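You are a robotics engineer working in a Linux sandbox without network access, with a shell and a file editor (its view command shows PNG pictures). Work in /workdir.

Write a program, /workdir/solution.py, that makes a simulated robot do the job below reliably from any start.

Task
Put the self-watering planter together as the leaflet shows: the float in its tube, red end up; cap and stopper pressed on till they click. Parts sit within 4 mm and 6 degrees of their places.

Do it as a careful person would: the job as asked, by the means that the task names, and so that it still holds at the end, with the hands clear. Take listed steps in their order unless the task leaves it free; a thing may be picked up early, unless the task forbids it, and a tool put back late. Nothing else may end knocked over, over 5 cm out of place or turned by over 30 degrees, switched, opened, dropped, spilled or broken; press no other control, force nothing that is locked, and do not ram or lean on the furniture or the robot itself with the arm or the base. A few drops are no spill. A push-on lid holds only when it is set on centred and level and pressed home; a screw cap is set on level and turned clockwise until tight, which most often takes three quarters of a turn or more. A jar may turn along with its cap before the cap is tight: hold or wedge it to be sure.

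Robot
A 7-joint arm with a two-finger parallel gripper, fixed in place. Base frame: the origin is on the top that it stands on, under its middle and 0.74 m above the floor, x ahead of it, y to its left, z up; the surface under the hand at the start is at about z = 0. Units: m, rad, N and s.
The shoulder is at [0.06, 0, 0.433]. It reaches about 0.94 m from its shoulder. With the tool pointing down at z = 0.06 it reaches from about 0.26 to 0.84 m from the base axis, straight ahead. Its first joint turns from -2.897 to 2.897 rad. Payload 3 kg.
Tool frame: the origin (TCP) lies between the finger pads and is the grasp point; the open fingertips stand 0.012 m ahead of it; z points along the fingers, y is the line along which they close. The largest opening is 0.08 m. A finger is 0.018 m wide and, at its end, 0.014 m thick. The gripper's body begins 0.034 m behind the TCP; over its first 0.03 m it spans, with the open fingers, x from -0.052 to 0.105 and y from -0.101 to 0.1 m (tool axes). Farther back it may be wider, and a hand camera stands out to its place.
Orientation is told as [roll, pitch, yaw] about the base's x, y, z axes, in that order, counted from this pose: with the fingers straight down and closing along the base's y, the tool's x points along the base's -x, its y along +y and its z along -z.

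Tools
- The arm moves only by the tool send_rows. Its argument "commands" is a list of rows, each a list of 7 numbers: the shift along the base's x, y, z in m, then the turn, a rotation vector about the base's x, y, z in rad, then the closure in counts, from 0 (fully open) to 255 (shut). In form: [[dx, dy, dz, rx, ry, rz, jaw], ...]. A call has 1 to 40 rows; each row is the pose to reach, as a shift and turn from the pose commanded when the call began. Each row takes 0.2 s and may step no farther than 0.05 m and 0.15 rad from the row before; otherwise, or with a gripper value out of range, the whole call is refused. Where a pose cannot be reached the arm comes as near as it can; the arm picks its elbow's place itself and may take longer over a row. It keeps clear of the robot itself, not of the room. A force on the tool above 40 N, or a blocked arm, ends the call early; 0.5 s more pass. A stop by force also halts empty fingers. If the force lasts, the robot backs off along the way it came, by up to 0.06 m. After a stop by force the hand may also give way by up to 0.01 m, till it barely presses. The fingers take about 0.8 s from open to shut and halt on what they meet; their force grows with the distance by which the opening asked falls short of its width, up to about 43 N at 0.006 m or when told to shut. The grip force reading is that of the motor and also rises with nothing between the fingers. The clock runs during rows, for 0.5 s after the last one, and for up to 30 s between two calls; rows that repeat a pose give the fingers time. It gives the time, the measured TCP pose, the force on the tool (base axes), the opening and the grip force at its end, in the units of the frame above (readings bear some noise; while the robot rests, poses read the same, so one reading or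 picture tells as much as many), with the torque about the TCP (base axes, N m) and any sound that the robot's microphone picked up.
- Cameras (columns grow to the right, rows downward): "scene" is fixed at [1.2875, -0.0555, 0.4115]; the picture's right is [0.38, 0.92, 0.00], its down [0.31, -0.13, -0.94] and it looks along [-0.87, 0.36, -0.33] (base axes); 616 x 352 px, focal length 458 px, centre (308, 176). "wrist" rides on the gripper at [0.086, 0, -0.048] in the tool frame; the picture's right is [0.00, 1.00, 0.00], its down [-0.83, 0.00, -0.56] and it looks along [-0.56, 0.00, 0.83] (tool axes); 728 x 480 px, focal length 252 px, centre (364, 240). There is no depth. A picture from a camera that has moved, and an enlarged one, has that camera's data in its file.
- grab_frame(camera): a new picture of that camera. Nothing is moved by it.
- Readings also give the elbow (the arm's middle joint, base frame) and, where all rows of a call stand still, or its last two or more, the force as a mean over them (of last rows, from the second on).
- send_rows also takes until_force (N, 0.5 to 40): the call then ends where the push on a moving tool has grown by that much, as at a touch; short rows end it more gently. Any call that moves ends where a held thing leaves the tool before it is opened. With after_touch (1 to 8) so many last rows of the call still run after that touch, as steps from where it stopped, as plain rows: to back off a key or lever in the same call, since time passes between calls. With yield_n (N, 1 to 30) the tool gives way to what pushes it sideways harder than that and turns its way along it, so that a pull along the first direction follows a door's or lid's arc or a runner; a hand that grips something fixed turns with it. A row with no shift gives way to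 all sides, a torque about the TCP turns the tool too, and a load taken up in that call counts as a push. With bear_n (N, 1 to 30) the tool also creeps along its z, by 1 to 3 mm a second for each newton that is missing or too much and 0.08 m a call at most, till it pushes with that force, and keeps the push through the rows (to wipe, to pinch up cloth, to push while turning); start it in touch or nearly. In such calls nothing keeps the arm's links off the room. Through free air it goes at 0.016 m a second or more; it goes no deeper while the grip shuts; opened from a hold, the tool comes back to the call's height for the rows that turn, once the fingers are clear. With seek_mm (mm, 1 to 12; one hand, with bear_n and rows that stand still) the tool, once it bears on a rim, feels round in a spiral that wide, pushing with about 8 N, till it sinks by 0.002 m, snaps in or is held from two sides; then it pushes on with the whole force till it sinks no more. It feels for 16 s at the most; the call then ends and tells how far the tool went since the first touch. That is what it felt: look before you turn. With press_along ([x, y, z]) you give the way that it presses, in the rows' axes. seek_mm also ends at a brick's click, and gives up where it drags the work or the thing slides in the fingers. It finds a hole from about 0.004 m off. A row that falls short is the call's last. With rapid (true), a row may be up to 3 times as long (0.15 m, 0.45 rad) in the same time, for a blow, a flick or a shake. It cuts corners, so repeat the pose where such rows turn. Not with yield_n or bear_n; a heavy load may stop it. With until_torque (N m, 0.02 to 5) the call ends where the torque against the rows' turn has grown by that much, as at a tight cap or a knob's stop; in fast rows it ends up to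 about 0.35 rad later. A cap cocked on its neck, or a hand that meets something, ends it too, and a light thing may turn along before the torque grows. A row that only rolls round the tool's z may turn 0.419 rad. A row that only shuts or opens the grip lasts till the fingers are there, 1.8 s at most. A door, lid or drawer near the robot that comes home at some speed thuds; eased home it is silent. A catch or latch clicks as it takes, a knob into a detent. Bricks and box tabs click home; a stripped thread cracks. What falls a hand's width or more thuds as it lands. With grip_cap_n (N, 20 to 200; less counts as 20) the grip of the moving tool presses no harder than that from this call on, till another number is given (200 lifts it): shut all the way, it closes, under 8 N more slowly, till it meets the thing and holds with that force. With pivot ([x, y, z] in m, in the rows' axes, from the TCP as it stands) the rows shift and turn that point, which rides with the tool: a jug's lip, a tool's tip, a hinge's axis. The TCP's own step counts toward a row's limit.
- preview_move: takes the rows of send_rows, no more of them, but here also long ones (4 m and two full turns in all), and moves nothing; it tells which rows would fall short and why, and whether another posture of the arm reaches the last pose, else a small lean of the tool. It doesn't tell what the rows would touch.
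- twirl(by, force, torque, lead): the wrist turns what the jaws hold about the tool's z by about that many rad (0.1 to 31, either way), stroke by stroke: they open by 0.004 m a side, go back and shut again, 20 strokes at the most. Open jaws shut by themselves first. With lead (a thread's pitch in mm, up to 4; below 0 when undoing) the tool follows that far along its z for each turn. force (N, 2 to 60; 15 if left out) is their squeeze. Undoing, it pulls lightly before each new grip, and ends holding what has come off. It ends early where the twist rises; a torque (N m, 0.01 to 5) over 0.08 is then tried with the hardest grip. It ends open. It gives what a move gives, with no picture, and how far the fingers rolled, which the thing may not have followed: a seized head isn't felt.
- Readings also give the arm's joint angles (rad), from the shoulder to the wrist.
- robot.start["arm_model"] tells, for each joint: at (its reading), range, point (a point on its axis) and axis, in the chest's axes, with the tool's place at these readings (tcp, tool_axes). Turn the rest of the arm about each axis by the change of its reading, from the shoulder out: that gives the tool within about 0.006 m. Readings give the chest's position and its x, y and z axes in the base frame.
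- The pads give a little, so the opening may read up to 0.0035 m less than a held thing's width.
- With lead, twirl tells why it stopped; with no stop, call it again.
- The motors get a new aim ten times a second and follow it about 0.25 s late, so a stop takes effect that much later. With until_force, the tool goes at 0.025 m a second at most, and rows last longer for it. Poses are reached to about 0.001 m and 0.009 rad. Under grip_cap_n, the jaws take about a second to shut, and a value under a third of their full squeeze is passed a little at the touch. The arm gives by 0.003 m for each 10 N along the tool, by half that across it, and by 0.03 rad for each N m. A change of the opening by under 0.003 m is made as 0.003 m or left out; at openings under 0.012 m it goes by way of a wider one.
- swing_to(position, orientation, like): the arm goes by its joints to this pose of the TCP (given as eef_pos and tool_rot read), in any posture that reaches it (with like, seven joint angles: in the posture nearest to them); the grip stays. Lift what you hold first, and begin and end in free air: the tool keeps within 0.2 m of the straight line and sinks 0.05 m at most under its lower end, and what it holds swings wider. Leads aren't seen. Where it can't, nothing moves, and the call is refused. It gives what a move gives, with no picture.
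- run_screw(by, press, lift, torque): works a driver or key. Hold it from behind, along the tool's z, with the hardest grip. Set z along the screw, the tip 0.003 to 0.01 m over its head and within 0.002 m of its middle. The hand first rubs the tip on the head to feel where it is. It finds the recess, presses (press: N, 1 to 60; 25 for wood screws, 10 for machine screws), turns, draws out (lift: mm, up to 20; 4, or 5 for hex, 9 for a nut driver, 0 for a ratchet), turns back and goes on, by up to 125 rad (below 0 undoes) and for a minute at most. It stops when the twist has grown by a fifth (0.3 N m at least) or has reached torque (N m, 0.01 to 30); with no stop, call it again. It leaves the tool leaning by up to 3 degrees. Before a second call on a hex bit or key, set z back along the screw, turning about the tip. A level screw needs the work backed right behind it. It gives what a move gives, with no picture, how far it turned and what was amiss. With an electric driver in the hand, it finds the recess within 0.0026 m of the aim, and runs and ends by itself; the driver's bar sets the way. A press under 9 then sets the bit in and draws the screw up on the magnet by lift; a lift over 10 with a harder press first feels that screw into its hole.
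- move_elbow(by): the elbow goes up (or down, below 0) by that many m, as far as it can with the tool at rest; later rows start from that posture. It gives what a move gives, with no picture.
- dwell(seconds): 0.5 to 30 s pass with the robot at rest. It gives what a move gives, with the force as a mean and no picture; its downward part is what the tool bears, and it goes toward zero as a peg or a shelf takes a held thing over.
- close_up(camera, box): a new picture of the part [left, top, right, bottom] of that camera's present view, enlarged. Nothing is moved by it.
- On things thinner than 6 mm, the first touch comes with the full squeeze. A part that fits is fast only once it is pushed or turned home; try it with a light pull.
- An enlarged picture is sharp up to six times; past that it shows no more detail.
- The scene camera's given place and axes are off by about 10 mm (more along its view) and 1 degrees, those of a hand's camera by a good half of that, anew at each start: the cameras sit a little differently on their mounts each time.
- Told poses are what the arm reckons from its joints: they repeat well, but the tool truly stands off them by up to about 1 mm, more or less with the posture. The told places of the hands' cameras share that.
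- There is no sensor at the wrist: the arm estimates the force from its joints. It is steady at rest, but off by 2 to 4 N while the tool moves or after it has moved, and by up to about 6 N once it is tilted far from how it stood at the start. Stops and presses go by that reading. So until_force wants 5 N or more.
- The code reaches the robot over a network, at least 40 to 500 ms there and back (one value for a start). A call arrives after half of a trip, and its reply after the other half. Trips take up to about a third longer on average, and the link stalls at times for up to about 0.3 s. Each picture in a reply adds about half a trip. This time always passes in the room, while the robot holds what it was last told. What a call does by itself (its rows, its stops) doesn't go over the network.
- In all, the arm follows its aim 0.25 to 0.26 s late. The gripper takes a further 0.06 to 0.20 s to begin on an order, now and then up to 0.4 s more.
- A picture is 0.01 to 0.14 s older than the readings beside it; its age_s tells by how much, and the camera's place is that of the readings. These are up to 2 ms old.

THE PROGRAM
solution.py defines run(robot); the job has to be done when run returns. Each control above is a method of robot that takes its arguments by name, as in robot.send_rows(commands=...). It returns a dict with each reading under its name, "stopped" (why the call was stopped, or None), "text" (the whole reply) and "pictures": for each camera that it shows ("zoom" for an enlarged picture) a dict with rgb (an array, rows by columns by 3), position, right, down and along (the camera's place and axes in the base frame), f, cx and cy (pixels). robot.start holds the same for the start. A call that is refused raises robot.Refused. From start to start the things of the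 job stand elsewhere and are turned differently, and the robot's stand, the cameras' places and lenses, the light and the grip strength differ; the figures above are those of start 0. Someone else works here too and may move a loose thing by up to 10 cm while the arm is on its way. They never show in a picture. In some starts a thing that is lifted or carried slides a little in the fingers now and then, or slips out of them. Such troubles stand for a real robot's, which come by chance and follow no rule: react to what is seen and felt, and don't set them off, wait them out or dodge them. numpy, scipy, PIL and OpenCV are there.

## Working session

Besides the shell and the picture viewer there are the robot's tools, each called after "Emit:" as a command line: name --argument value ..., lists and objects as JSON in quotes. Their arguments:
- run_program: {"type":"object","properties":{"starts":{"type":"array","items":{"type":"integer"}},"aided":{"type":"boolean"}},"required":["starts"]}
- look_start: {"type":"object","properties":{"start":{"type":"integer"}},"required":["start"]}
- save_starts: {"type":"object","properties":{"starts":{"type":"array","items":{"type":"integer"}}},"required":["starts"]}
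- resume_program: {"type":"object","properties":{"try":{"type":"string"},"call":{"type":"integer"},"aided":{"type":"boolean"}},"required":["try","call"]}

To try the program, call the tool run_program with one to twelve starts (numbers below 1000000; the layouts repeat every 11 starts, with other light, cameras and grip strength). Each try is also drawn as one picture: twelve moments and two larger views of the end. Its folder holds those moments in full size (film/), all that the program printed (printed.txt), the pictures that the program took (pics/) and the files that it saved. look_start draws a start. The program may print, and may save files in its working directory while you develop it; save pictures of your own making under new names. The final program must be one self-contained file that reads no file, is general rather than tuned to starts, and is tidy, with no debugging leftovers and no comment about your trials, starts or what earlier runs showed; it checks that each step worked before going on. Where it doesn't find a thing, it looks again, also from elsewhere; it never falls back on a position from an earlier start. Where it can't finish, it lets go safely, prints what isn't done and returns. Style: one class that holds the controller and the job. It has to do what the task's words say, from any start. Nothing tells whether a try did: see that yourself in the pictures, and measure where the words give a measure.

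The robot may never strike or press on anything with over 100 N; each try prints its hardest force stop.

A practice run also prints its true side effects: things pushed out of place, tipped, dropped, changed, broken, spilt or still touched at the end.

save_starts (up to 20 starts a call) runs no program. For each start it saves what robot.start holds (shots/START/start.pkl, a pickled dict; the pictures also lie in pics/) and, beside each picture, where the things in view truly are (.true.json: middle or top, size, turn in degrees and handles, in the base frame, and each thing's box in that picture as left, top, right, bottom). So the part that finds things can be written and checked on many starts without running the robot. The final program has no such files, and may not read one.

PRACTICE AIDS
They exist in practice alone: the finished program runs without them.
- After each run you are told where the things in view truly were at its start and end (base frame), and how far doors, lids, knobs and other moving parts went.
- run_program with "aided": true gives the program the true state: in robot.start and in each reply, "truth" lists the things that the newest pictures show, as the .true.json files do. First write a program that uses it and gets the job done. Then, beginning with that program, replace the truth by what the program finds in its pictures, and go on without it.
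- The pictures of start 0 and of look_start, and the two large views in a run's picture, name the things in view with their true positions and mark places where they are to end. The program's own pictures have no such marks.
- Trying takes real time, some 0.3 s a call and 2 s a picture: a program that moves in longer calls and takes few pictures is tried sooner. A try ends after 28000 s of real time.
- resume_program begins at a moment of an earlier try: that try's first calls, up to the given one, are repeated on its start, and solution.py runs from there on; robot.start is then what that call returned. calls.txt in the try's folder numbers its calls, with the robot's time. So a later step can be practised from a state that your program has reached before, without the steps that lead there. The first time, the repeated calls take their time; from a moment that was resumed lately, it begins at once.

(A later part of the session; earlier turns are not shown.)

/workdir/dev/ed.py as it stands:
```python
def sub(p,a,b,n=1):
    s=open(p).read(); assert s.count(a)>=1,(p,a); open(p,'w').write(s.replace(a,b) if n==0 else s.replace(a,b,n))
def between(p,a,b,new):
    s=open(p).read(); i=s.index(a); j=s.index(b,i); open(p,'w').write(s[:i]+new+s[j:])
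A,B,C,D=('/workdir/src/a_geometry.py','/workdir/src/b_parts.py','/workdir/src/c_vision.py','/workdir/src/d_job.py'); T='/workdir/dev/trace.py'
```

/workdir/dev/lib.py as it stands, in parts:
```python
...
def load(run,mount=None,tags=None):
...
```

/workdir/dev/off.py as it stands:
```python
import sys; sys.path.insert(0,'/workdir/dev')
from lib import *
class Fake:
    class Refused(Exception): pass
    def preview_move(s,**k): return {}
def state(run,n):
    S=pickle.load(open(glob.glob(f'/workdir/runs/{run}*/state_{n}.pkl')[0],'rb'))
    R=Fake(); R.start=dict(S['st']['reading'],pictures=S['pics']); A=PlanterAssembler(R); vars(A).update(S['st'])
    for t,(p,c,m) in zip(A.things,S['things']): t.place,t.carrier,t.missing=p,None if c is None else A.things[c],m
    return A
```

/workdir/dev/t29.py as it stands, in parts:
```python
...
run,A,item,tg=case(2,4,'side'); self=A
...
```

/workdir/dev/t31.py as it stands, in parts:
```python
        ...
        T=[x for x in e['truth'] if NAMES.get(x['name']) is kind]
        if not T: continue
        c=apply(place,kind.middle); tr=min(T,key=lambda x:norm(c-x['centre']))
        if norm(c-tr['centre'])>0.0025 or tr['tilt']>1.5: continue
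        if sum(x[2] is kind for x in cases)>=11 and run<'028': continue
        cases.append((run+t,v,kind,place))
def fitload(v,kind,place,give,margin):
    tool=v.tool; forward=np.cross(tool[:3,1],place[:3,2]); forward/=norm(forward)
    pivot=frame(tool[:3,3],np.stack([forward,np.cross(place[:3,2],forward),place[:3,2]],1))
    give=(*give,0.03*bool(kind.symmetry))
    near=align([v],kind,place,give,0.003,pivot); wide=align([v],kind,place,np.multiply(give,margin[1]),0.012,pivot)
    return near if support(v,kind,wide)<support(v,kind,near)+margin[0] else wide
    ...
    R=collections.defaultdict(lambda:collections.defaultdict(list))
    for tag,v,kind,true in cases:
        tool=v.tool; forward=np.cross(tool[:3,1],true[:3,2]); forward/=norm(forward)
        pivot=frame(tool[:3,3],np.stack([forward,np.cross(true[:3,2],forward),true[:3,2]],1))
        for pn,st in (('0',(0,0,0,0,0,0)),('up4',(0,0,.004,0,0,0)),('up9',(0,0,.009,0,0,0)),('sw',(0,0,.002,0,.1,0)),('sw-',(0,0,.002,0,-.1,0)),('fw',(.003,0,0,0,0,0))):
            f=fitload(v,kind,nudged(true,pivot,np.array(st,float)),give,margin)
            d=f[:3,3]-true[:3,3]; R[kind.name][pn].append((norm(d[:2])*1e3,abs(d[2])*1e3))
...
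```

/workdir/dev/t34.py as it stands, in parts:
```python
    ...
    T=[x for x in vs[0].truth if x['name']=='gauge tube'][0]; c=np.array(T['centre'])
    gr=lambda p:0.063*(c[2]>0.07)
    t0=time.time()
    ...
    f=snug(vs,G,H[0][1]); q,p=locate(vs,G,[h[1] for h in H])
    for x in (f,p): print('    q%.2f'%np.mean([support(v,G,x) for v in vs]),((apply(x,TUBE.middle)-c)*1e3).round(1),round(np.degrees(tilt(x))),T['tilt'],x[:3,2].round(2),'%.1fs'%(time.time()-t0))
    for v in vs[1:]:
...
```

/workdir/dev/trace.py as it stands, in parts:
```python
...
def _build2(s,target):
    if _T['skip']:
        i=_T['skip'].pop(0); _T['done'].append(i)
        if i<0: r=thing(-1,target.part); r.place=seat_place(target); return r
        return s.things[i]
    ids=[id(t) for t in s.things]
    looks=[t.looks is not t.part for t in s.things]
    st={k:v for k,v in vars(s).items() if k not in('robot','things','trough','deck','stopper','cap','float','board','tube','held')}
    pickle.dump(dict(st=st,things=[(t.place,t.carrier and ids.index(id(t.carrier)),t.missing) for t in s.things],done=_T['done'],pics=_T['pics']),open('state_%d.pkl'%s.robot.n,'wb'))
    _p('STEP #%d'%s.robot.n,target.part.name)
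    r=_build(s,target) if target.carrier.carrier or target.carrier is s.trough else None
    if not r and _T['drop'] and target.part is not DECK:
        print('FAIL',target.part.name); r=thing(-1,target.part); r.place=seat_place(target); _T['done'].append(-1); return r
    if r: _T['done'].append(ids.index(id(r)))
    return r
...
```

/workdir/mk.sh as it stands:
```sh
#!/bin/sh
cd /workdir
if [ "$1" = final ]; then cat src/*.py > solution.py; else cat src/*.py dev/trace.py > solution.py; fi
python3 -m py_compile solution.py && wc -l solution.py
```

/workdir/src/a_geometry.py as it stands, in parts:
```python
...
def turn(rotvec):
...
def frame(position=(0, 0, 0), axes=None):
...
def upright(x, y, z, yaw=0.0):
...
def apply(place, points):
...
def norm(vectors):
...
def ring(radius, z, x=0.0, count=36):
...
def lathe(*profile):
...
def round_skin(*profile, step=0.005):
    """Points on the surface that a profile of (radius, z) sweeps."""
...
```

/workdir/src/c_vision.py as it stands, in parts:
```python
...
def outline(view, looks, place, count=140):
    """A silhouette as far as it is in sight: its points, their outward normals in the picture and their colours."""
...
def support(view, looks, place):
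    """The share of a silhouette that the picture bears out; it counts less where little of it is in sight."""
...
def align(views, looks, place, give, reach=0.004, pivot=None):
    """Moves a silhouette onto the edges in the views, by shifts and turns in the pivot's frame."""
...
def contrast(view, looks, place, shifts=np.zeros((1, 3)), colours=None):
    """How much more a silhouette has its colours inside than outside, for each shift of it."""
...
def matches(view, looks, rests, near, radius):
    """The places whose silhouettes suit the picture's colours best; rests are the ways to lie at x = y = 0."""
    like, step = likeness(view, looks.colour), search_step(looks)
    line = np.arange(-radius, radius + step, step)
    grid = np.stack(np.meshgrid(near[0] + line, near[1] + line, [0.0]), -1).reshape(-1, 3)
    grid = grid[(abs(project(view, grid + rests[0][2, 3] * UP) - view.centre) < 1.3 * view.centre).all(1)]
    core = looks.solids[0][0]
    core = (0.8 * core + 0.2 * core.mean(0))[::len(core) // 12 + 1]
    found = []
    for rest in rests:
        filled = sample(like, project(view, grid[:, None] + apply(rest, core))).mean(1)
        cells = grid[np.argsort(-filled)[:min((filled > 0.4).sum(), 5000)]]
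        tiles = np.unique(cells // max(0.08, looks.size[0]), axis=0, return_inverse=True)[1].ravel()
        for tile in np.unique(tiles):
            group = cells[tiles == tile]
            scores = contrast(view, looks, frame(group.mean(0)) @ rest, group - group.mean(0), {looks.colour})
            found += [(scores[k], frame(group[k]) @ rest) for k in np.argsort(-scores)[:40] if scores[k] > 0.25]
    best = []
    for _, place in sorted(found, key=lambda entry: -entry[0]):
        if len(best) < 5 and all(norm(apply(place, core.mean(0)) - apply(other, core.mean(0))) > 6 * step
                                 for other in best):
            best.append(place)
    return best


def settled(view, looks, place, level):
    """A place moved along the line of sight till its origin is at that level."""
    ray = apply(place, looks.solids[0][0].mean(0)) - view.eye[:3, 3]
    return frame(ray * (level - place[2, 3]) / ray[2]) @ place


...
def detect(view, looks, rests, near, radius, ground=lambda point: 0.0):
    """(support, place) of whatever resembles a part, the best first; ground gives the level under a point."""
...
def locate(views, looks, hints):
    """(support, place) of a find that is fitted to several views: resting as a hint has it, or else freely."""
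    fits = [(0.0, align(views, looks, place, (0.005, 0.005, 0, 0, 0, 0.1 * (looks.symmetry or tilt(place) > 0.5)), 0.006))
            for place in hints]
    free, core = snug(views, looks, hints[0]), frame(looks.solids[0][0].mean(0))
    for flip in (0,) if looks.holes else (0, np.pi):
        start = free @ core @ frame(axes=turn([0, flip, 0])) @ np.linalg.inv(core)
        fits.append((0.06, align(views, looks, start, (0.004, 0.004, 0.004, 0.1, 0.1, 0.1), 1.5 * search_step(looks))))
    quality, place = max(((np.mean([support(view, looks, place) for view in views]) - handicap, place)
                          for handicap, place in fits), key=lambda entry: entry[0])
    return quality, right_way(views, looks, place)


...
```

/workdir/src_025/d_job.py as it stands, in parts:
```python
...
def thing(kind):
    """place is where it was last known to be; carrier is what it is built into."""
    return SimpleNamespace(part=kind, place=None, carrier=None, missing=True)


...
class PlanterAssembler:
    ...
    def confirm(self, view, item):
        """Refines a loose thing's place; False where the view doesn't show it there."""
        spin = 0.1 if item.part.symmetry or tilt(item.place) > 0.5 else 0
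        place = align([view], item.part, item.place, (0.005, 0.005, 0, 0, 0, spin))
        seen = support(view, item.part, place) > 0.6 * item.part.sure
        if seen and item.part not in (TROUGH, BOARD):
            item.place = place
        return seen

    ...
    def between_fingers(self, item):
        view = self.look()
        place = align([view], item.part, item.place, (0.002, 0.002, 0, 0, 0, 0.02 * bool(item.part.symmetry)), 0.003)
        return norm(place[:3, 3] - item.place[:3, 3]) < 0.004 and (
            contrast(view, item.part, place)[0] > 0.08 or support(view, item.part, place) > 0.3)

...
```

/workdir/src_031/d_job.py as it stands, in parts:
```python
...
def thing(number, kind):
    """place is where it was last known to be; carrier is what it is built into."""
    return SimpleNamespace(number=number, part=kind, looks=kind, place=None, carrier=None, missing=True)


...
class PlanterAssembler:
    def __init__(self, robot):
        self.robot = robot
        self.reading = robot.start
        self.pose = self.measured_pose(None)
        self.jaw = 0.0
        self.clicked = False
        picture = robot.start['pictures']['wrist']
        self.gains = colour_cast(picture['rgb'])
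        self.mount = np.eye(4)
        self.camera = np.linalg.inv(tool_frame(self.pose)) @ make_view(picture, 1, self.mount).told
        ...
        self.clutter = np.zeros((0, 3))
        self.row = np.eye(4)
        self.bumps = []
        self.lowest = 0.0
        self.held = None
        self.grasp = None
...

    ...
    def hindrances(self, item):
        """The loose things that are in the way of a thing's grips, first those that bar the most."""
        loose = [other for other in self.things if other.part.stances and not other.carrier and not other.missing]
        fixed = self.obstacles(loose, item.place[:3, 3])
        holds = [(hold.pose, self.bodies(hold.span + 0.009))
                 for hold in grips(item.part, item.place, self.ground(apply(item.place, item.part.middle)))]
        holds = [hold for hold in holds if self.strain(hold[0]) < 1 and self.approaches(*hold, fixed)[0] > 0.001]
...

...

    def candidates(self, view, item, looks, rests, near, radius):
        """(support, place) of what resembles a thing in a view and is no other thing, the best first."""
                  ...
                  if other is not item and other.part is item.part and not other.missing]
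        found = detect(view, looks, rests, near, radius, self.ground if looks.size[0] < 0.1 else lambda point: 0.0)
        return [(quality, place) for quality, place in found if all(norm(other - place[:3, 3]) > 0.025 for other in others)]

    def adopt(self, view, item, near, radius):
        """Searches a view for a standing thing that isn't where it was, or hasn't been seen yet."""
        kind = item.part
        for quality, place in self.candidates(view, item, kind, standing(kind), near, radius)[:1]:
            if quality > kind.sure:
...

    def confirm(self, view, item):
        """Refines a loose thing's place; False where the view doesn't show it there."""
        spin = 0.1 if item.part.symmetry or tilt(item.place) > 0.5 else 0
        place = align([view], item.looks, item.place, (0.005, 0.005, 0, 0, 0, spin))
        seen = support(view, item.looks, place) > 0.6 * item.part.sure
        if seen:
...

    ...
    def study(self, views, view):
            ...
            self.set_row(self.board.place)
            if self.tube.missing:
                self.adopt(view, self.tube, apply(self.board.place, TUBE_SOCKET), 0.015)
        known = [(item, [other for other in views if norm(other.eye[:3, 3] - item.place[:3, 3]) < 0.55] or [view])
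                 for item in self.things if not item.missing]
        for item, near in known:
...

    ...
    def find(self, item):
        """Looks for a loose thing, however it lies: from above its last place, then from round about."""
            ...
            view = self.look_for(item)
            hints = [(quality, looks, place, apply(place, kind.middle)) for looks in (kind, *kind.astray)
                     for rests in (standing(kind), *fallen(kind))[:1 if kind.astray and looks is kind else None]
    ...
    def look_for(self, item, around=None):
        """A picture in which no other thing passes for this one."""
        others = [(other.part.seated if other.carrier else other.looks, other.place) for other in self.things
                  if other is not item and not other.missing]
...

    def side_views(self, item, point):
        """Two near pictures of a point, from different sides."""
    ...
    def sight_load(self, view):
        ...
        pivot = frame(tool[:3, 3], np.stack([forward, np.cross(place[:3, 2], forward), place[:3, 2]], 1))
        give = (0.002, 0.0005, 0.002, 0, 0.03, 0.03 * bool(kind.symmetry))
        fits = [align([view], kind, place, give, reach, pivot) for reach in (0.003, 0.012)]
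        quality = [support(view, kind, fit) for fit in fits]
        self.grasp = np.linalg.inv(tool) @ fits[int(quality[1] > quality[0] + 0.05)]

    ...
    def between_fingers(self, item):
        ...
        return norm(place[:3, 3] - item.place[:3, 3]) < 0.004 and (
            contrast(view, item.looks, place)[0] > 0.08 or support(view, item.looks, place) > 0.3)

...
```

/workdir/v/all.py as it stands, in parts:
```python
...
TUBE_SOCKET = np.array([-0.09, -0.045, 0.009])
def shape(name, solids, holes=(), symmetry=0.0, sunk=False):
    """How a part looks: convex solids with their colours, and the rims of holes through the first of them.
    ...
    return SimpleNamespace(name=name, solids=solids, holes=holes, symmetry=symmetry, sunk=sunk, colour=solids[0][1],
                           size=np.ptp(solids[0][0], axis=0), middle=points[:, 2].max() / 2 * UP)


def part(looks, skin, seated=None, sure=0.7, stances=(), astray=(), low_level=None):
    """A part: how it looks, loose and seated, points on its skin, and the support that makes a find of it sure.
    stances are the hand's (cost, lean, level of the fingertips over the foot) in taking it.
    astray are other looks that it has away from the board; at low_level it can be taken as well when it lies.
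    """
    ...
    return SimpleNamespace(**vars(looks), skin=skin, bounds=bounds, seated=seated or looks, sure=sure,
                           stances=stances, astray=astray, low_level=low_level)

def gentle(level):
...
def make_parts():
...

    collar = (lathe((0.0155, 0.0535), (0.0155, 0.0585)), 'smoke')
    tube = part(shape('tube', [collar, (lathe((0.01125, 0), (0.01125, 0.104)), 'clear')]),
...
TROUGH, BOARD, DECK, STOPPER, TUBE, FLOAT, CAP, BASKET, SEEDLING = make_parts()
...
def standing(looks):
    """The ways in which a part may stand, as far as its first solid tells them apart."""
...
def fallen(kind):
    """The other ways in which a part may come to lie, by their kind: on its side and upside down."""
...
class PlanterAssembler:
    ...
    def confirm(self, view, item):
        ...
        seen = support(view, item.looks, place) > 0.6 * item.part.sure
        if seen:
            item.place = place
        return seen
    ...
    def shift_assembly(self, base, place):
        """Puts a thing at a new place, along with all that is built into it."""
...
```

View /workdir/v/a.png

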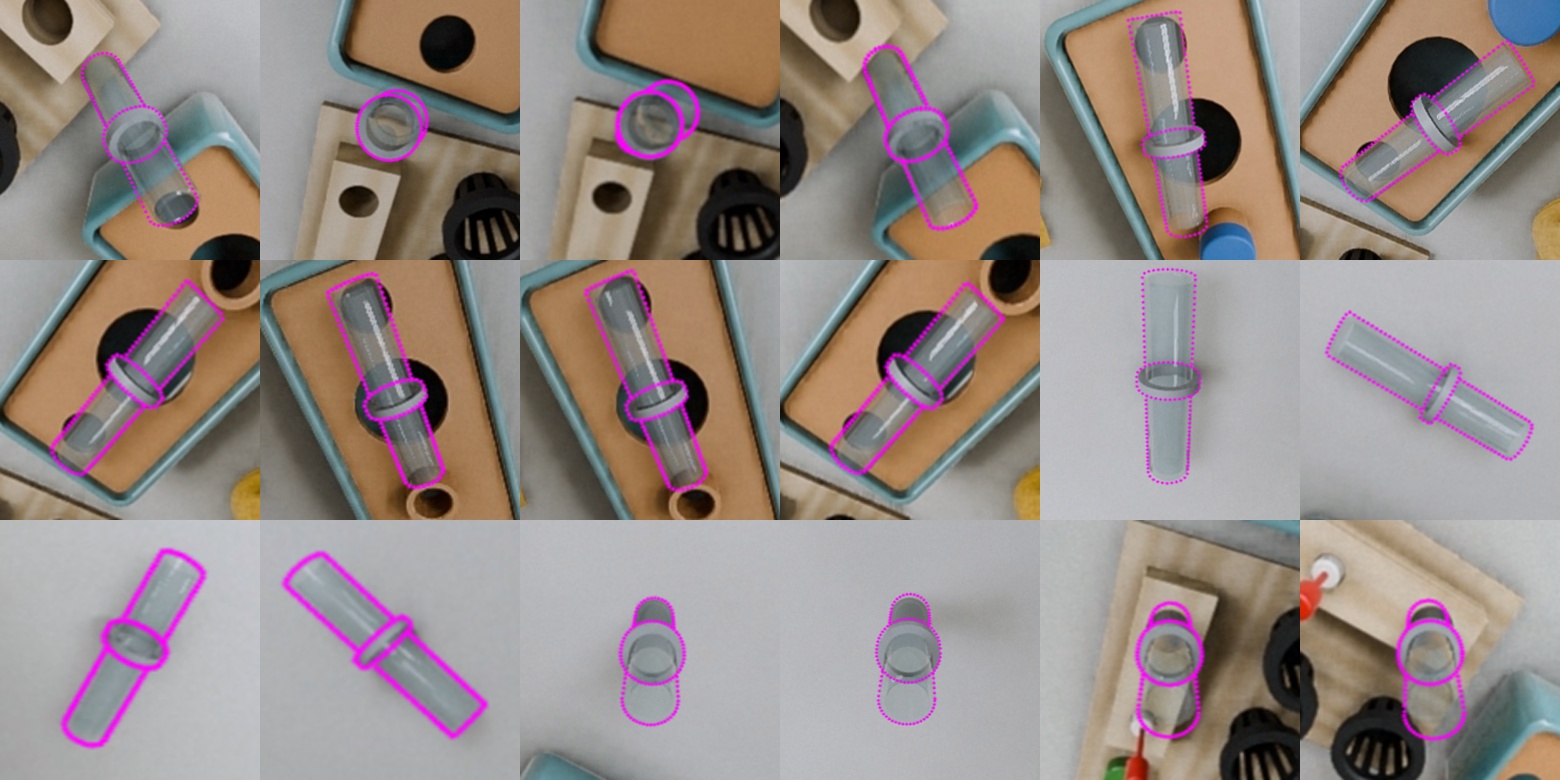

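```bash
cd /workdir; python3 - <<'E'
s=open('dev/t31.py').read()
s=s.replace("if not T: continue","if not T or kind is not TUBE: continue").replace(">=11 and",">=30 and")
s=s.replace("def fitload(v,kind,place,give,margin):\n","def fitload(v,kind,place,give,margin):\n    kind=TUBE.astray[0] if name=='G' else kind\n")
s+='''
for tag,v,kind,true in cases:
    G=TUBE.astray[0]; name='G'; f=fitload(v,TUBE,true,give,margin)
    print(tag,round(support(v,G,true),2),round(support(v,G,f),2),((f-true)[:3,3]*1e3).round(1))
'''
open('dev/t35.py','w').write(s)
E
cd dev; python3 t35.py "[('T',(.001,.0004,.002,0,.03),(.08,1)),('G',(.001,.0004,.002,0,.03),(.08,1))]"
```

```text
T (0.001, 0.0004, 0.002, 0, 0.03) (0.08, 1)
  tube      n22 0 2.1/16.0 z0.5 | up4 1.2/2.0 z0.9 | up9 1.6/3.9 z2.9 | sw 5.1/19.6 z1.5 | sw- 2.9/20.7 z0.6 | fw 2.1/15.9 z0.9
G (0.001, 0.0004, 0.002, 0, 0.03) (0.08, 1)
  tube      n22 0 1.7/3.6 z0.6 | up4 1.7/3.4 z0.7 | up9 1.9/3.7 z3.9 | sw 1.9/6.8 z0.6 | sw- 2.0/3.5 z0.7 | fw 1.6/3.1 z0.9
015_start1c113 0.72 0.92 [-1.3  1.5 -0.6]
015_start1c119 0.9 0.91 [-0.4  0.4 -0.3]
015_start1c125 0.95 0.96 [-0.3  0.6  0.1]
015_start1c131 0.83 0.95 [-0.1  0.7 -0.6]
015_start1c137 0.85 0.88 [-0.8  0.9 -0. ]
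015_start1c143 0.77 0.94 [-0.3  0.7  0.6]
015_start4c87 0.62 0.71 [ 0.9  1.3 -0.5]
015_start7c72 0.58 0.78 [-1.6  0.5 -1. ]
017_start1c117 0.52 0.81 [-0.2  1.5  0.9]
017_start4c86 0.74 0.72 [ 1.2  2.  -0.4]
018_start10c81 0.69 0.75 [-0.3  2.8 -0.7]
018_start2c88 0.53 0.79 [ 1.1  1.6 -0.9]
018_start3c75 0.61 0.68 [ 0.1  1.8 -0.4]
018_start5c96 0.64 0.73 [ 0.1  1.  -0.7]
018_start6c75 0.54 0.82 [-1.8  0.7 -0.3]
018_start9c81 0.56 0.7 [ 0.9  2.2 -1.3]
020_start2c76 0.65 0.83 [ 0.6  2.2 -1.5]
020_start7c72 0.54 0.75 [-1.7  0.5 -0.5]
028_start8c157 0.8 0.87 [-1.1  1.7 -0.3]
029_start0c284 0.65 0.79 [-0.3  2.1  0.1]
030_start10c390 0.61 0.9 [-2.3  2.7 -0.2]
030_start10c487 0.71 0.83 [ 1.6  0.4 -1. ]
```

```bash
cd /workdir; cat > dev/t36.py <<'E'
from off import *
import collections
body=lambda z:lathe((0.01125,z),(0.01125,0.104))
col=lathe((0.0155,0.0535),(0.0155,0.0585))
G=shape('tube',[(lathe((0.009,0),(0.01125,0.0025),(0.01125,0.104)),'glass'),(col,'grey')])
S=shape('tube',[(body(0.0585),'glass'),(col,'grey')])
R=collections.defaultdict(list)
for run in ('018_start10','018_start2','018_start3','018_start5','018_start6','018_start9','020_start2','020_start7','020_start8','017_start1','017_start4'):
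    V=load(run); rack=None; hole=None
    for t,v in V.items():
        for x in v.truth:
            if x['name']=='gauge tube' and x['tilt']<2:
                p=upright(*x['centre'][:2],x['centre'][2]-0.052)
                if rack is None: rack=p
                if norm((p-rack)[:2,3])>0.05 and abs(p[2,3]-0.01)<0.003: hole=p
    for t,v in V.items():
        T=[x for x in v.truth if x['name']=='gauge tube']; names={x['name']:x for x in v.truth}
        if not T or v.e['held']: continue
        for nm,p,looks in (('rack',rack,(TUBE,G)),('hole',hole,(TUBE.seated,S))):
            if p is None or outline(v,looks[1],p).share<0.6: continue
            d=norm(v.eye[:3,3]-p[:3,3]); there=norm(np.array(T[0]['centre'])-apply(p,TUBE.middle))<0.004
            if d>0.5: continue
            if nm=='hole' and 'gauge cap' in names and norm((names['gauge cap']['centre']-p[:3,3])[:2])<0.01: continue
            for k,l in enumerate(looks):
                f=align([v],l,frame((0.002,0.001,0))@p,(0.005,0.005,0,0,0,0))
                R[nm,bool(there),'near' if d<0.3 else 'far',k].append((support(v,l,f),norm((f-p)[:3,3])*1e3,contrast(v,l,f)[0]))
for k in sorted(R):
    a=np.array(R[k]); print(k,len(a),'support',np.quantile(a[:,0],[0,.1,.5,.9,1]).round(2),'err',np.quantile(a[:,1],[.5,.9,1]).round(1),'contrast',np.quantile(a[:,2],[0,.1,.5,.9,1]).round(2))
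E
cd dev; python3 t36.py
```

```text
('hole', False, 'far', 0) 68 support [0.   0.   0.   0.   0.13] err [2.6 4.4 5.6] contrast [-0.2  -0.02  0.    0.    0.05]
('hole', False, 'far', 1) 68 support [0.07 0.12 0.21 0.33 0.45] err [3.1 4.9 6.8] contrast [0.   0.   0.   0.   0.08]
('hole', False, 'near', 0) 29 support [0.   0.   0.   0.1  0.22] err [2.9 4.9 5.8] contrast [-0.15 -0.07 -0.01  0.15  0.2 ]
('hole', False, 'near', 1) 29 support [0.12 0.14 0.2  0.3  0.35] err [3.1 4.3 5.1] contrast [-0.06 -0.01  0.    0.04  0.12]
('hole', True, 'far', 0) 2 support [0.19 0.2  0.23 0.26 0.27] err [2.2 2.6 2.7] contrast [0.21 0.22 0.25 0.27 0.28]
('hole', True, 'far', 1) 2 support [0.46 0.49 0.61 0.74 0.77] err [2.  3.2 3.5] contrast [0.03 0.04 0.11 0.17 0.19]
('hole', True, 'near', 0) 28 support [0.22 0.24 0.64 0.79 0.92] err [1.3 2.5 6.7] contrast [0.19 0.31 0.66 0.84 0.87]
('hole', True, 'near', 1) 28 support [0.35 0.39 0.62 0.74 0.78] err [1.7 2.9 4.2] contrast [-0.12 -0.02  0.08  0.19  0.22]
('rack', False, 'far', 0) 40 support [0.   0.   0.   0.1  0.13] err [3.1 5.4 6.6] contrast [-0.17 -0.1   0.01  0.12  0.17]
('rack', False, 'far', 1) 40 support [0.01 0.1  0.14 0.24 0.26] err [2.6 4.3 6.2] contrast [-0.09 -0.04 -0.    0.04  0.12]
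('rack', False, 'near', 0) 77 support [0.   0.   0.   0.04 0.17] err [ 2.4  5.3 10.4] contrast [-0.19 -0.1  -0.    0.03  0.25]
('rack', False, 'near', 1) 77 support [0.   0.09 0.16 0.24 0.33] err [2.8 4.4 6.1] contrast [-0.15 -0.09 -0.02  0.05  0.12]
('rack', True, 'far', 0) 68 support [0.   0.12 0.57 0.81 0.97] err [1.5 3.2 9. ] contrast [-0.16 -0.    0.48  0.74  0.83]
('rack', True, 'far', 1) 68 support [0.28 0.38 0.54 0.69 0.92] err [2.  4.  5.2] contrast [-0.04  0.    0.06  0.22  0.3 ]
('rack', True, 'near', 0) 26 support [0.   0.14 0.72 0.81 0.87] err [1.1 1.9 2.8] contrast [-0.13  0.12  0.71  0.78  0.79]
('rack', True, 'near', 1) 26 support [0.35 0.49 0.6  0.69 0.72] err [1.3 2.3 6.6] contrast [0.03 0.07 0.15 0.26 0.36]
```

```bash
cd /workdir; python3 - <<'E'
exec(open('dev/ed.py').read())
between(B,"    collar = (lathe((0.0155","    knob = ",'''    collar = lathe((0.0155, 0.0535), (0.0155, 0.0585))
    tube = part(shape('tube', [(lathe((0.009, 0), (0.01125, 0.0025), (0.01125, 0.104)), 'glass'), (collar, 'grey')]),
                np.vstack([round_skin((0.01125, 0), (0.01125, 0.104)), ring(0.0155, 0.056)]),
                shape('tube', [(collar, 'smoke'), (lathe((0.01125, 0.0585), (0.01125, 0.104)), 'clear')]),
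                sure=0.66, stances=gentle(0.079), low_level=0.012)

''')
sub(B,"stances=(), astray=(), low_level","stances=(), low_level")
sub(B,"    astray are other looks that it has away from the board; at low_level it can be taken as well when it lies.","    At low_level it can be taken as well when it lies.")
sub(B,"stances=stances, astray=astray, low","stances=stances, low")
sub(B,"""                           size=np.ptp(solids[0][0], axis=0), middle""","""                           core=(solids[0][0].min(0) + solids[0][0].max(0)) / 2, size=np.ptp(solids[0][0], axis=0), middle""")
s=open(C).read(); s=s.replace("looks.solids[0][0].mean(0)","looks.core"); open(C,'w').write(s)
sub(C,"""    core = looks.solids[0][0]
    core = (0.8 * core + 0.2 * core.mean(0))[::len(core) // 12 + 1]
""","""    inner = (0.8 * looks.solids[0][0] + 0.2 * looks.core)[::len(looks.solids[0][0]) // 12 + 1]
""")
sub(C,"apply(rest, core))).mean(1)","apply(rest, inner))).mean(1)")
sub(C,"apply(place, core.mean(0)) - apply(other, core.mean(0))","apply(place, looks.core) - apply(other, looks.core)")
sub(C,"""        fits.append((0.06, align(""","""        on_its_head = start[2, 2] < -0.9 and looks.middle[2] > 0.03
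        fits.append((0.06 + 0.15 * on_its_head, align(""")
sub(D,"part=kind, looks=kind, place","part=kind, place")
s=open(D).read(); s=s.replace("item.looks, item.place","item.part, item.place").replace("support(view, item.looks, place)","support(view, item.part, place)").replace("contrast(view, item.looks, place)","contrast(view, item.part, place)").replace("other.looks","other.part"); open(D,'w').write(s)
sub(D,'''    def candidates(self, view, item, looks, rests, near, radius):''','''    def candidates(self, view, item, rests, near, radius):''')
sub(D,"detect(view, looks, rests, near, radius, self.ground if looks.size[0] < 0.1 else lambda point: 0.0)","detect(view, item.part, rests, near, radius, self.ground if item.part.size[0] < 0.1 else lambda point: 0.0)")
sub(D,"self.candidates(view, item, kind, standing(kind)","self.candidates(view, item, standing(kind)")
sub(D,'''            if self.tube.missing:
                self.adopt(view, self.tube, apply(self.board.place, TUBE_SOCKET), 0.015)
''','''            if self.tube.missing:
                self.tube.place = self.board.place @ frame(TUBE_SOCKET)
                self.tube.missing = not self.confirm(view, self.tube)
''')
between(D,"            hints = [(quality, looks, place","        self.lowest = 0.0\n        return not item.missing",'''            hints = [(quality, place, apply(place, kind.middle)) for rests in (standing(kind), *fallen(kind))
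                     for quality, place in self.candidates(view, item, rests, point, 0.2) if quality > 0.4 * kind.sure]
            hints = sorted((hint for hint in hints if all(norm(hint[2] - spot) > 0.02 for spot in tried)),
                           key=lambda hint: -hint[0])
            if hints:
                point = hints[0][2]
                places = [place for _, place, middle in hints if norm(middle - point) < 0.05]
                finds.append(locate([view, *self.side_views(item, point)], kind, places))
                tried.append(point)
                if finds[-1][0] > 0.85 * kind.sure:
                    break
        quality, place = max(finds, key=lambda find: find[0], default=(0, None))
        if quality > 0.6 * kind.sure:
            item.place, item.missing = place, False
''')
sub(D,"give = (0.002, 0.0005, 0.002, 0, 0.03,","give = (0.001, 0.0004, 0.002, 0, 0.03,")
sub(D,"quality[0] + 0.05)]","quality[0] + 0.08)]")
sub(T,"    looks=[t.looks is not t.part for t in s.things]\n","")
E
grep -n "looks" src/d_job.py; sed -i 's/G=TUBE.astray\[0\]/G=TUBE/' dev/t34.py; cd dev; python3 t34.py | cut -c1-110 | grep -v hints; sed -i 's/TUBE.astray\[0\]/TUBE/g' t35.py;  python3 t35.py "[('G',(.001,.0004,.002,0,.03),(.08,1))]" | head -14
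```

```text
410:        """Brings the camera to look at a point from about that far; that lean of the hand looks straight down."""
591:        """Measures the trough from above, by its deck once that is in; it looks farther where it was moved."""
593:        looks = base.part.seated
598:            place = align([view], looks, base.place, (0.005, 0.005, 0, 0, 0, 0.03))
599:            found = [(support(view, looks, place), place)]
602:                found += [(quality, settled(view, looks, place, level)) for quality, place in
603:                          detect(view, looks, standing(looks), base.place[:3, 3], 0.14, lambda point: level)]
813:        looks, place = item.part.seated, seat_place(target)
821:                        key=lambda spun: contrast(view, looks, spun)[0])
822:            fit = align([view], looks, start, (0.002, 0.002, 0.0005, 0, 0, 0.1 * bool(looks.symmetry)), 0.003)
823:            if support(view, looks, fit) > 0.35 and norm(fit[:3, 3] - place[:3, 3]) < 0.005:
824:                item.place = right_way([view], looks, fit) if looks.symmetry else item.place
    q0.46 [-2.7 -1.6 -0.9] 29 32 [-0.49  0.03  0.87] 2.2s
    q0.79 [-1.1 -1.   1.6] 31 32 [-0.52 -0.03  0.85] 2.2s
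    q0.46 [-3.3 -2.6 -3.4] 32 34 [-0.53  0.1   0.84] 2.4s
    q0.68 [-4.3 -1.7 -2.6] 149 34 [ 0.51 -0.07 -0.85] 2.4s
    q0.66 [-1.3  0.9 -2.5] 88 90 [-0.93  0.36  0.03] 2.5s
    q0.84 [-1.2 -0.4  1.2] 90 90 [-0.92  0.39 -0.  ] 2.5s
    q0.65 [-2.6  1.  -3.5] 85 90 [-0.98  0.16  0.08] 2.4s
    q0.79 [-2.  -0.3  0.1] 88 90 [-0.98  0.18  0.04] 2.4s
    q0.75 [-2.1  0.1 -1.9] 87 90 [-0.98  0.17  0.06] 2.2s
    q0.84 [-1.7 -0.9  1.3] 89 90 [-0.98  0.18  0.01] 2.2s
    q0.76 [-0.3 -1.3 -0.8] 85 86 [-1.    0.01  0.09] 2.2s
    q0.89 [-1.2 -0.8  0.2] 86 86 [-1.    0.01  0.07] 2.2s
    q0.79 [ 0.6 -1.1  0.9] 85 86 [ 1.   -0.03  0.09] 2.0s
    q0.87 [ 0.5 -0.9  0.2] 86 86 [ 1.   -0.03  0.07] 2.0s
    q0.43 [-0.3 -1.9  5.9] 2 0 [-0.04  0.02  1.  ] 2.2s
    q0.83 [-1.2 -0.6  0. ] 0 0 [0. 0. 1.] 2.2s
    q0.40 [ 0.3 -0.7 10.2] 0 0 [ 0. -0.  1.] 2.0s
    q0.73 [-0.2 -0.2  9.3] 179 0 [ 0.02  0.   -1.  ] 2.0s
G (0.001, 0.0004, 0.002, 0, 0.03) (0.08, 1)
  tube      n22 0 1.0/2.6 z0.4 | up4 1.1/3.2 z0.7 | up9 1.6/5.3 z2.7 | sw 1.0/4.1 z0.6 | sw- 1.6/3.5 z0.7 | fw 1.0/3.5 z0.7
015_start1c113 0.84 0.88 [-0.7  0.4 -0.6]
015_start1c119 0.89 0.91 [ 0.2 -0.2 -0.4]
015_start1c125 0.95 0.96 [ 0.2 -0.3  0.1]
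015_start1c131 0.84 0.92 [ 0.6 -0.4 -0.6]
015_start1c137 0.88 0.9 [-0.3 -0.1  0. ]
015_start1c143 0.81 0.94 [ 0.3 -0.3  0.6]
015_start4c87 0.64 0.7 [ 0.4  0.2 -0.4]
015_start7c72 0.54 0.78 [-1.2 -0.1 -1. ]
017_start1c117 0.64 0.79 [0.  1.  0.9]
017_start4c86 0.8 0.81 [0.2 0.7 0.3]
018_start10c81 0.69 0.75 [-0.3  2.2 -0.8]
018_start2c88 0.59 0.79 [ 0.9  0.9 -0.9]
```

```bash
cd /workdir; python3 - <<'E'
exec(open('dev/ed.py').read())
sub(C,"""        on_its_head = start[2, 2] < -0.9 and looks.middle[2] > 0.03
""","""        on_its_head = max(0, -start[2, 2]) * (looks.middle[2] > 0.03)
""")
s=open('dev/t34.py').read()
s=s.replace("    for x in (f,p):","    core=frame(G.core); g=align(vs,G,p@core@frame(axes=turn([0,np.pi,0]))@np.linalg.inv(core),(.004,.004,.004,.1,.1,.1),.0034)\n    for x in (p,g):").replace("0.063*(c[2]>0.07)","0.063*(c[2]>0.07)+0.009*(run=='029_start0')")
open('dev/t34.py','w').write(s)
E
cd dev;  python3 t34.py | cut -c1-110 | grep -v hints
```

```text
    q0.79 [-1.1 -1.   1.6] 31 32 [-0.52 -0.03  0.85] 2.0s
    q0.72 [-1.1 -1.   0.7] 149 32 [ 0.52  0.03 -0.85] 2.0s
    q0.61 [-1.1 -1.2 -4.1] 34 34 [-0.55  0.06  0.83] 2.2s
    q0.73 [-2.4 -0.6  1. ] 147 34 [ 0.55 -0.05 -0.84] 2.2s
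    q0.84 [-1.2 -0.4  1.2] 90 90 [-0.92  0.39 -0.  ] 2.3s
    q0.73 [-1.3 -0.4  1. ] 91 90 [ 0.92 -0.4  -0.01] 2.3s
    q0.79 [-2.  -0.3  0.1] 88 90 [-0.98  0.18  0.04] 2.5s
    q0.77 [-3.  -0.3 -0.5] 90 90 [ 0.98 -0.19  0.  ] 2.5s
    q0.84 [-1.7 -0.9  1.3] 89 90 [-0.98  0.18  0.01] 2.5s
    q0.69 [-2.  -1.   2.8] 89 90 [ 0.98 -0.19  0.02] 2.5s
    q0.89 [-1.2 -0.8  0.2] 86 86 [-1.    0.01  0.07] 2.3s
    q0.70 [-1.8 -0.8 -0.2] 95 86 [ 1.   -0.01 -0.08] 2.3s
    q0.87 [ 0.5 -0.9  0.2] 86 86 [ 1.   -0.03  0.07] 1.9s
    q0.74 [ 1.  -1.  -0.1] 94 86 [-1.    0.03 -0.08] 1.9s
    q0.83 [-1.2 -0.6  0. ] 0 0 [0. 0. 1.] 2.0s
    q0.71 [-1.2 -0.6  3. ] 180 0 [-0.  0. -1.] 2.0s
    q0.43 [-1.7  2.1  0. ] 0 0 [0. 0. 1.] 1.9s
    q0.60 [-1.7  2.9 -1. ] 178 0 [-0.01  0.03 -1.  ] 1.9s
```

```bash
cd /workdir; python3 - <<'E'
exec(open('dev/ed.py').read())
sub(D,"""        if seen:
            self.shift_assembly(self.deck, place)""","""        if seen and view.eye[2, 3] > 0.12:
            self.shift_assembly(self.deck, place)""")
E
cd dev; python3 - <<'E'
from off import *
for run,t in (('030_start10','c390'),('030_start10','c393'),('018_start5','c71'),('018_start10','c62'),('020_start2','c57')):
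    v=load(run,tags=[t])[t]; print(v.eye[:3,3])
E
cd ..; echo '{}' > dev/drops.txt; ./mk.sh final
```

```text
[0.574 0.184 0.116]
[0.575 0.176 0.136]
[0.349 0.213 0.148]
[0.415 0.16  0.144]
[0.416 0.194 0.141]
1837 solution.py
```

```bash
cd /workdir; sed -i 's/if seen and view.eye\[2, 3\] > 0.12:/if seen and self.pose[4] > -0.55:/' src/d_job.py; ./mk.sh final
```

```text
1837 solution.py
```

Emit:
run_program --starts '[22,23,24]'

```text
start 22: the program ran to its end; ended at 795 s after 327 calls; force stops 0; side effects: none; picture: runs/031_start22/film.png
truly, at the start (base frame, m): planter trough middle [0.444, 0.282, 0.035], turned 2.0 degrees; planter deck middle [0.131, 0.299, 0.012], turned 24.0 degrees; gauge tube middle [0.645, 0.235, 0.061], turned 0.0 degrees; gauge float middle [0.705, 0.235, 0.053], turned 0.0 degrees; net basket middle [0.635, 0.315, 0.032], turned 0.0 degrees; seedling plug middle [0.775, 0.315, 0.056], turned 0.0 degrees; net basket middle [0.707, 0.315, 0.032], turned 0.0 degrees; seedling plug middle [0.838, 0.315, 0.056], turned 0.0 degrees; filler stopper middle [0.835, 0.235, 0.021], turned 0.0 degrees; gauge cap middle [0.77, 0.235, 0.016], turned 0.0 degrees
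truly, at the end (base frame, m): planter trough middle [0.444, 0.282, 0.035], turned 2.0 degrees; planter deck middle [0.445, 0.282, 0.07], turned 1.0 degrees; gauge tube middle [0.553, 0.285, 0.062], turned 2.0 degrees; gauge float middle [0.553, 0.285, 0.058], turned 1.0 degrees; net basket middle [0.5, 0.285, 0.051], turned -28.0 degrees; seedling plug middle [0.501, 0.286, 0.079], turned -178.0 degrees; net basket middle [0.388, 0.281, 0.051], turned 0.0 degrees; seedling plug middle [0.39, 0.281, 0.079], turned 1.0 degrees; filler stopper middle [0.445, 0.282, 0.084], turned 24.0 degrees; gauge cap middle [0.553, 0.285, 0.111], turned 19.0 degrees; yellow t-shirt middle [0.526, 0.508, 0.032], its own corners (two of the hem, then the upper outer ends) [[0.531, 0.429, 0.001], [0.522, 0.501, 0.001], [0.624, 0.557, 0.001], [0.449, 0.453, 0.001]], the middle of its top edge [0.548, 0.592, 0.005], 20% lying open; planter leaflet middle [0.144, 0.54, 0.133], turned 5.0 degrees; seedling board middle [0.735, 0.28, 0.018], turned 0.0 degrees

start 23: the program ran to its end; ended at 612 s after 317 calls; force stops 0; side effects: none; picture: runs/031_start23/film.png
truly, at the start (base frame, m): planter trough middle [0.312, 0.268, 0.035], turned 1.0 degrees; planter deck middle [0.007, 0.296, 0.012], turned 24.0 degrees; gauge tube middle [0.545, 0.235, 0.061], turned 0.0 degrees; gauge float middle [0.605, 0.235, 0.053], turned 0.0 degrees; net basket middle [0.535, 0.315, 0.032], turned 0.0 degrees; seedling plug middle [0.675, 0.315, 0.056], turned 0.0 degrees; net basket middle [0.607, 0.315, 0.032], turned 0.0 degrees; seedling plug middle [0.738, 0.315, 0.056], turned 0.0 degrees; filler stopper middle [0.735, 0.235, 0.021], turned 0.0 degrees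; gauge cap middle [0.67, 0.235, 0.016], turned 0.0 degrees; seedling board middle [0.635, 0.28, 0.018], turned 0.0 degrees
truly, at the end (base frame, m): planter trough middle [0.312, 0.268, 0.035], turned 1.0 degrees; planter deck middle [0.312, 0.267, 0.07], turned 1.0 degrees; gauge tube middle [0.511, 0.092, 0.052], turned -55.0 degrees; gauge float middle [0.605, 0.235, 0.053], turned 0.0 degrees; net basket middle [0.535, 0.315, 0.032], turned 0.0 degrees; seedling plug middle [0.675, 0.315, 0.056], turned 0.0 degrees; net basket middle [0.607, 0.315, 0.032], turned 0.0 degrees; seedling plug middle [0.738, 0.32, 0.056], turned 0.0 degrees; filler stopper middle [0.312, 0.267, 0.084], turned 36.0 degrees; gauge cap middle [0.67, 0.235, 0.016], turned 0.0 degrees; yellow t-shirt middle [0.426, 0.508, 0.032], its own corners (two of the hem, then the upper outer ends) [[0.431, 0.429, 0.001], [0.422, 0.501, 0.001], [0.524, 0.557, 0.001], [0.349, 0.453, 0.001]], the middle of its top edge [0.448, 0.592, 0.005], 20% lying open; seedling board middle [0.635, 0.28, 0.018], turned 0.0 degrees
truly, parts that move: brown carton back bottom flap turns from 90 (shut) to 0 (open) degrees: 0 at the start, 0 to 0 on the way, 0 at the end; brown carton front bottom flap turns from 90 (shut) to 0 (open) degrees: 0 at the start, 0 to 0 on the way, 0 at the end; brown carton left bottom flap turns from 90 (shut) to 0 (open) degrees: 0 at the start, 0 to 0 on the way, 0 at the end
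Not done: the tube is not in its place, nor is what follows it in the leaflet.

start 24: the program ran to its end; ended at 435 s after 221 calls; force stops 0; side effects: none; picture: runs/031_start24/film.png
truly, at the start (base frame, m): planter trough middle [0.423, 0.297, 0.035], turned -3.0 degrees; planter deck middle [0.12, 0.291, 0.012], turned -18.0 degrees; gauge tube middle [0.645, 0.235, 0.061], turned 0.0 degrees; gauge float middle [0.705, 0.235, 0.053], turned 0.0 degrees; net basket middle [0.635, 0.315, 0.032], turned 0.0 degrees; seedling plug middle [0.775, 0.315, 0.056], turned 0.0 degrees; net basket middle [0.707, 0.315, 0.032], turned 0.0 degrees; seedling plug middle [0.838, 0.315, 0.056], turned 0.0 degrees; filler stopper middle [0.835, 0.235, 0.021], turned 0.0 degrees; gauge cap middle [0.77, 0.235, 0.016], turned 0.0 degrees
truly, at the end (base frame, m): planter trough middle [0.423, 0.297, 0.035], turned -3.0 degrees; planter deck middle [0.424, 0.297, 0.07], turned -3.0 degrees; gauge tube middle [0.533, 0.292, 0.062], turned -3.0 degrees; gauge float middle [0.533, 0.292, 0.058], turned -4.0 degrees; net basket middle [0.481, 0.295, 0.051], turned 4.0 degrees; seedling plug middle [0.481, 0.293, 0.079], turned -3.0 degrees; net basket middle [0.369, 0.3, 0.051], turned 5.0 degrees; seedling plug middle [0.369, 0.3, 0.079], turned -3.0 degrees; filler stopper middle [0.424, 0.297, 0.084], turned 20.0 degrees; gauge cap middle [0.533, 0.292, 0.111], turned 4.0 degrees; planter leaflet middle [0.165, 0.531, 0.133], turned 6.0 degrees; yellow t-shirt middle [0.526, 0.508, 0.032], its own corners (two of the hem, then the upper outer ends) [[0.53, 0.429, 0.001], [0.522, 0.501, 0.001], [0.624, 0.557, 0.001], [0.449, 0.453,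 0.001]], the middle of its top edge [0.548, 0.592, 0.005], 20% lying open; seedling board middle [0.735, 0.28, 0.018], turned 0.0 degrees
```

View /workdir/runs/031_start23/film.png

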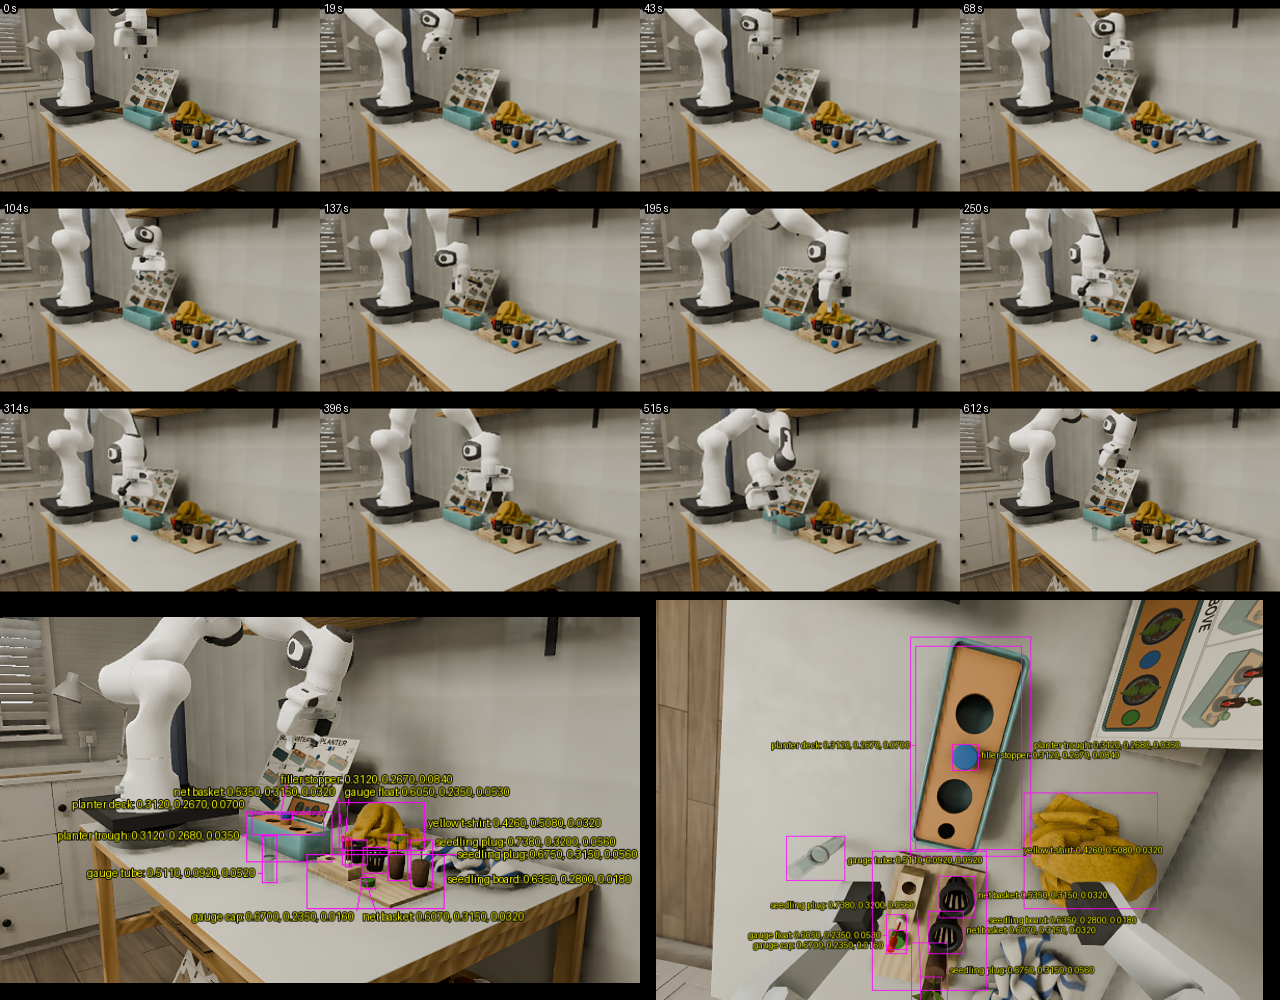

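```bash
cd /workdir; ls runs/031_start23 runs/031_start23/pics | head -30; sed -n 55,130p runs/031_start23/calls.txt | cut -c1-220
```

```text
runs/031_start23:
calls.txt
film
film.png
pics
printed.txt
solution.py

runs/031_start23/pics:
000_scene.json
000_scene.png
000_wrist.json
000_wrist.png
002_scene.json
002_scene.png
005_wrist.json
005_wrist.png
008_wrist.json
008_wrist.png
011_wrist.json
011_wrist.png
014_wrist.json
014_wrist.png
018_wrist.json
018_wrist.png
020_wrist.json
020_wrist.png
024_wrist.json
024_wrist.png
026_wrist.json
55 112.3 s grab_frame
56 113.5 s send_rows
57 117.3 s send_rows
58 117.5 s grab_frame
59 119.4 s send_rows
60 123.4 s send_rows
61 123.6 s preview_move
62 128.7 s send_rows
63 128.8 s close_up
64 131.3 s send_rows
65 133.9 s send_rows
66 135.4 s send_rows
67 137.5 s send_rows
68 137.6 s grab_frame
69 148.7 s preview_move
70 149.7 s send_rows
71 153.7 s send_rows
72 153.8 s grab_frame
73 155.1 s send_rows
74 157.6 s send_rows
75 158.9 s send_rows
76 159.8 s send_rows
77 161.8 s send_rows
78 163.0 s send_rows
79 163.5 s preview_move
80 165.9 s send_rows
81 166.1 s grab_frame
82 167.2 s preview_move
83 171.7 s send_rows
84 171.8 s close_up
85 172.6 s preview_move
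86 177.4 s send_rows
87 177.5 s close_up
88 194.7 s preview_move
89 195.9 s send_rows
90 201.6 s send_rows
91 203.4 s send_rows
92 203.5 s grab_frame
93 204.8 s send_rows
94 208.8 s send_rows
95 208.9 s grab_frame
96 210.3 s send_rows
97 211.7 s send_rows
98 212.6 s preview_move
99 218.0 s send_rows
100 218.1 s close_up
101 220.5 s send_rows
102 222.9 s send_rows
103 224.0 s send_rows
104 226.0 s send_rows
105 227.2 s send_rows
106 227.9 s preview_move
107 231.4 s send_rows
108 231.5 s grab_frame
109 232.7 s preview_move
110 237.6 s send_rows
111 237.7 s close_up
112 238.4 s preview_move
113 243.3 s send_rows
114 243.4 s close_up
115 250.1 s preview_move
116 251.4 s send_rows
117 257.2 s send_rows
118 260.4 s send_rows
119 260.6 s grab_frame
120 261.7 s send_rows
121 265.6 s send_rows
122 265.8 s grab_frame
123 267.1 s send_rows
124 268.6 s send_rows
125 269.3 s preview_move
126 272.5 s send_rows
127 272.6 s close_up
128 275.1 s send_rows
129 277.4 s send_rows
130 278.5 s send_rows
```

```bash
cd /workdir; ./mk.sh
```

```text
1949 solution.py
```

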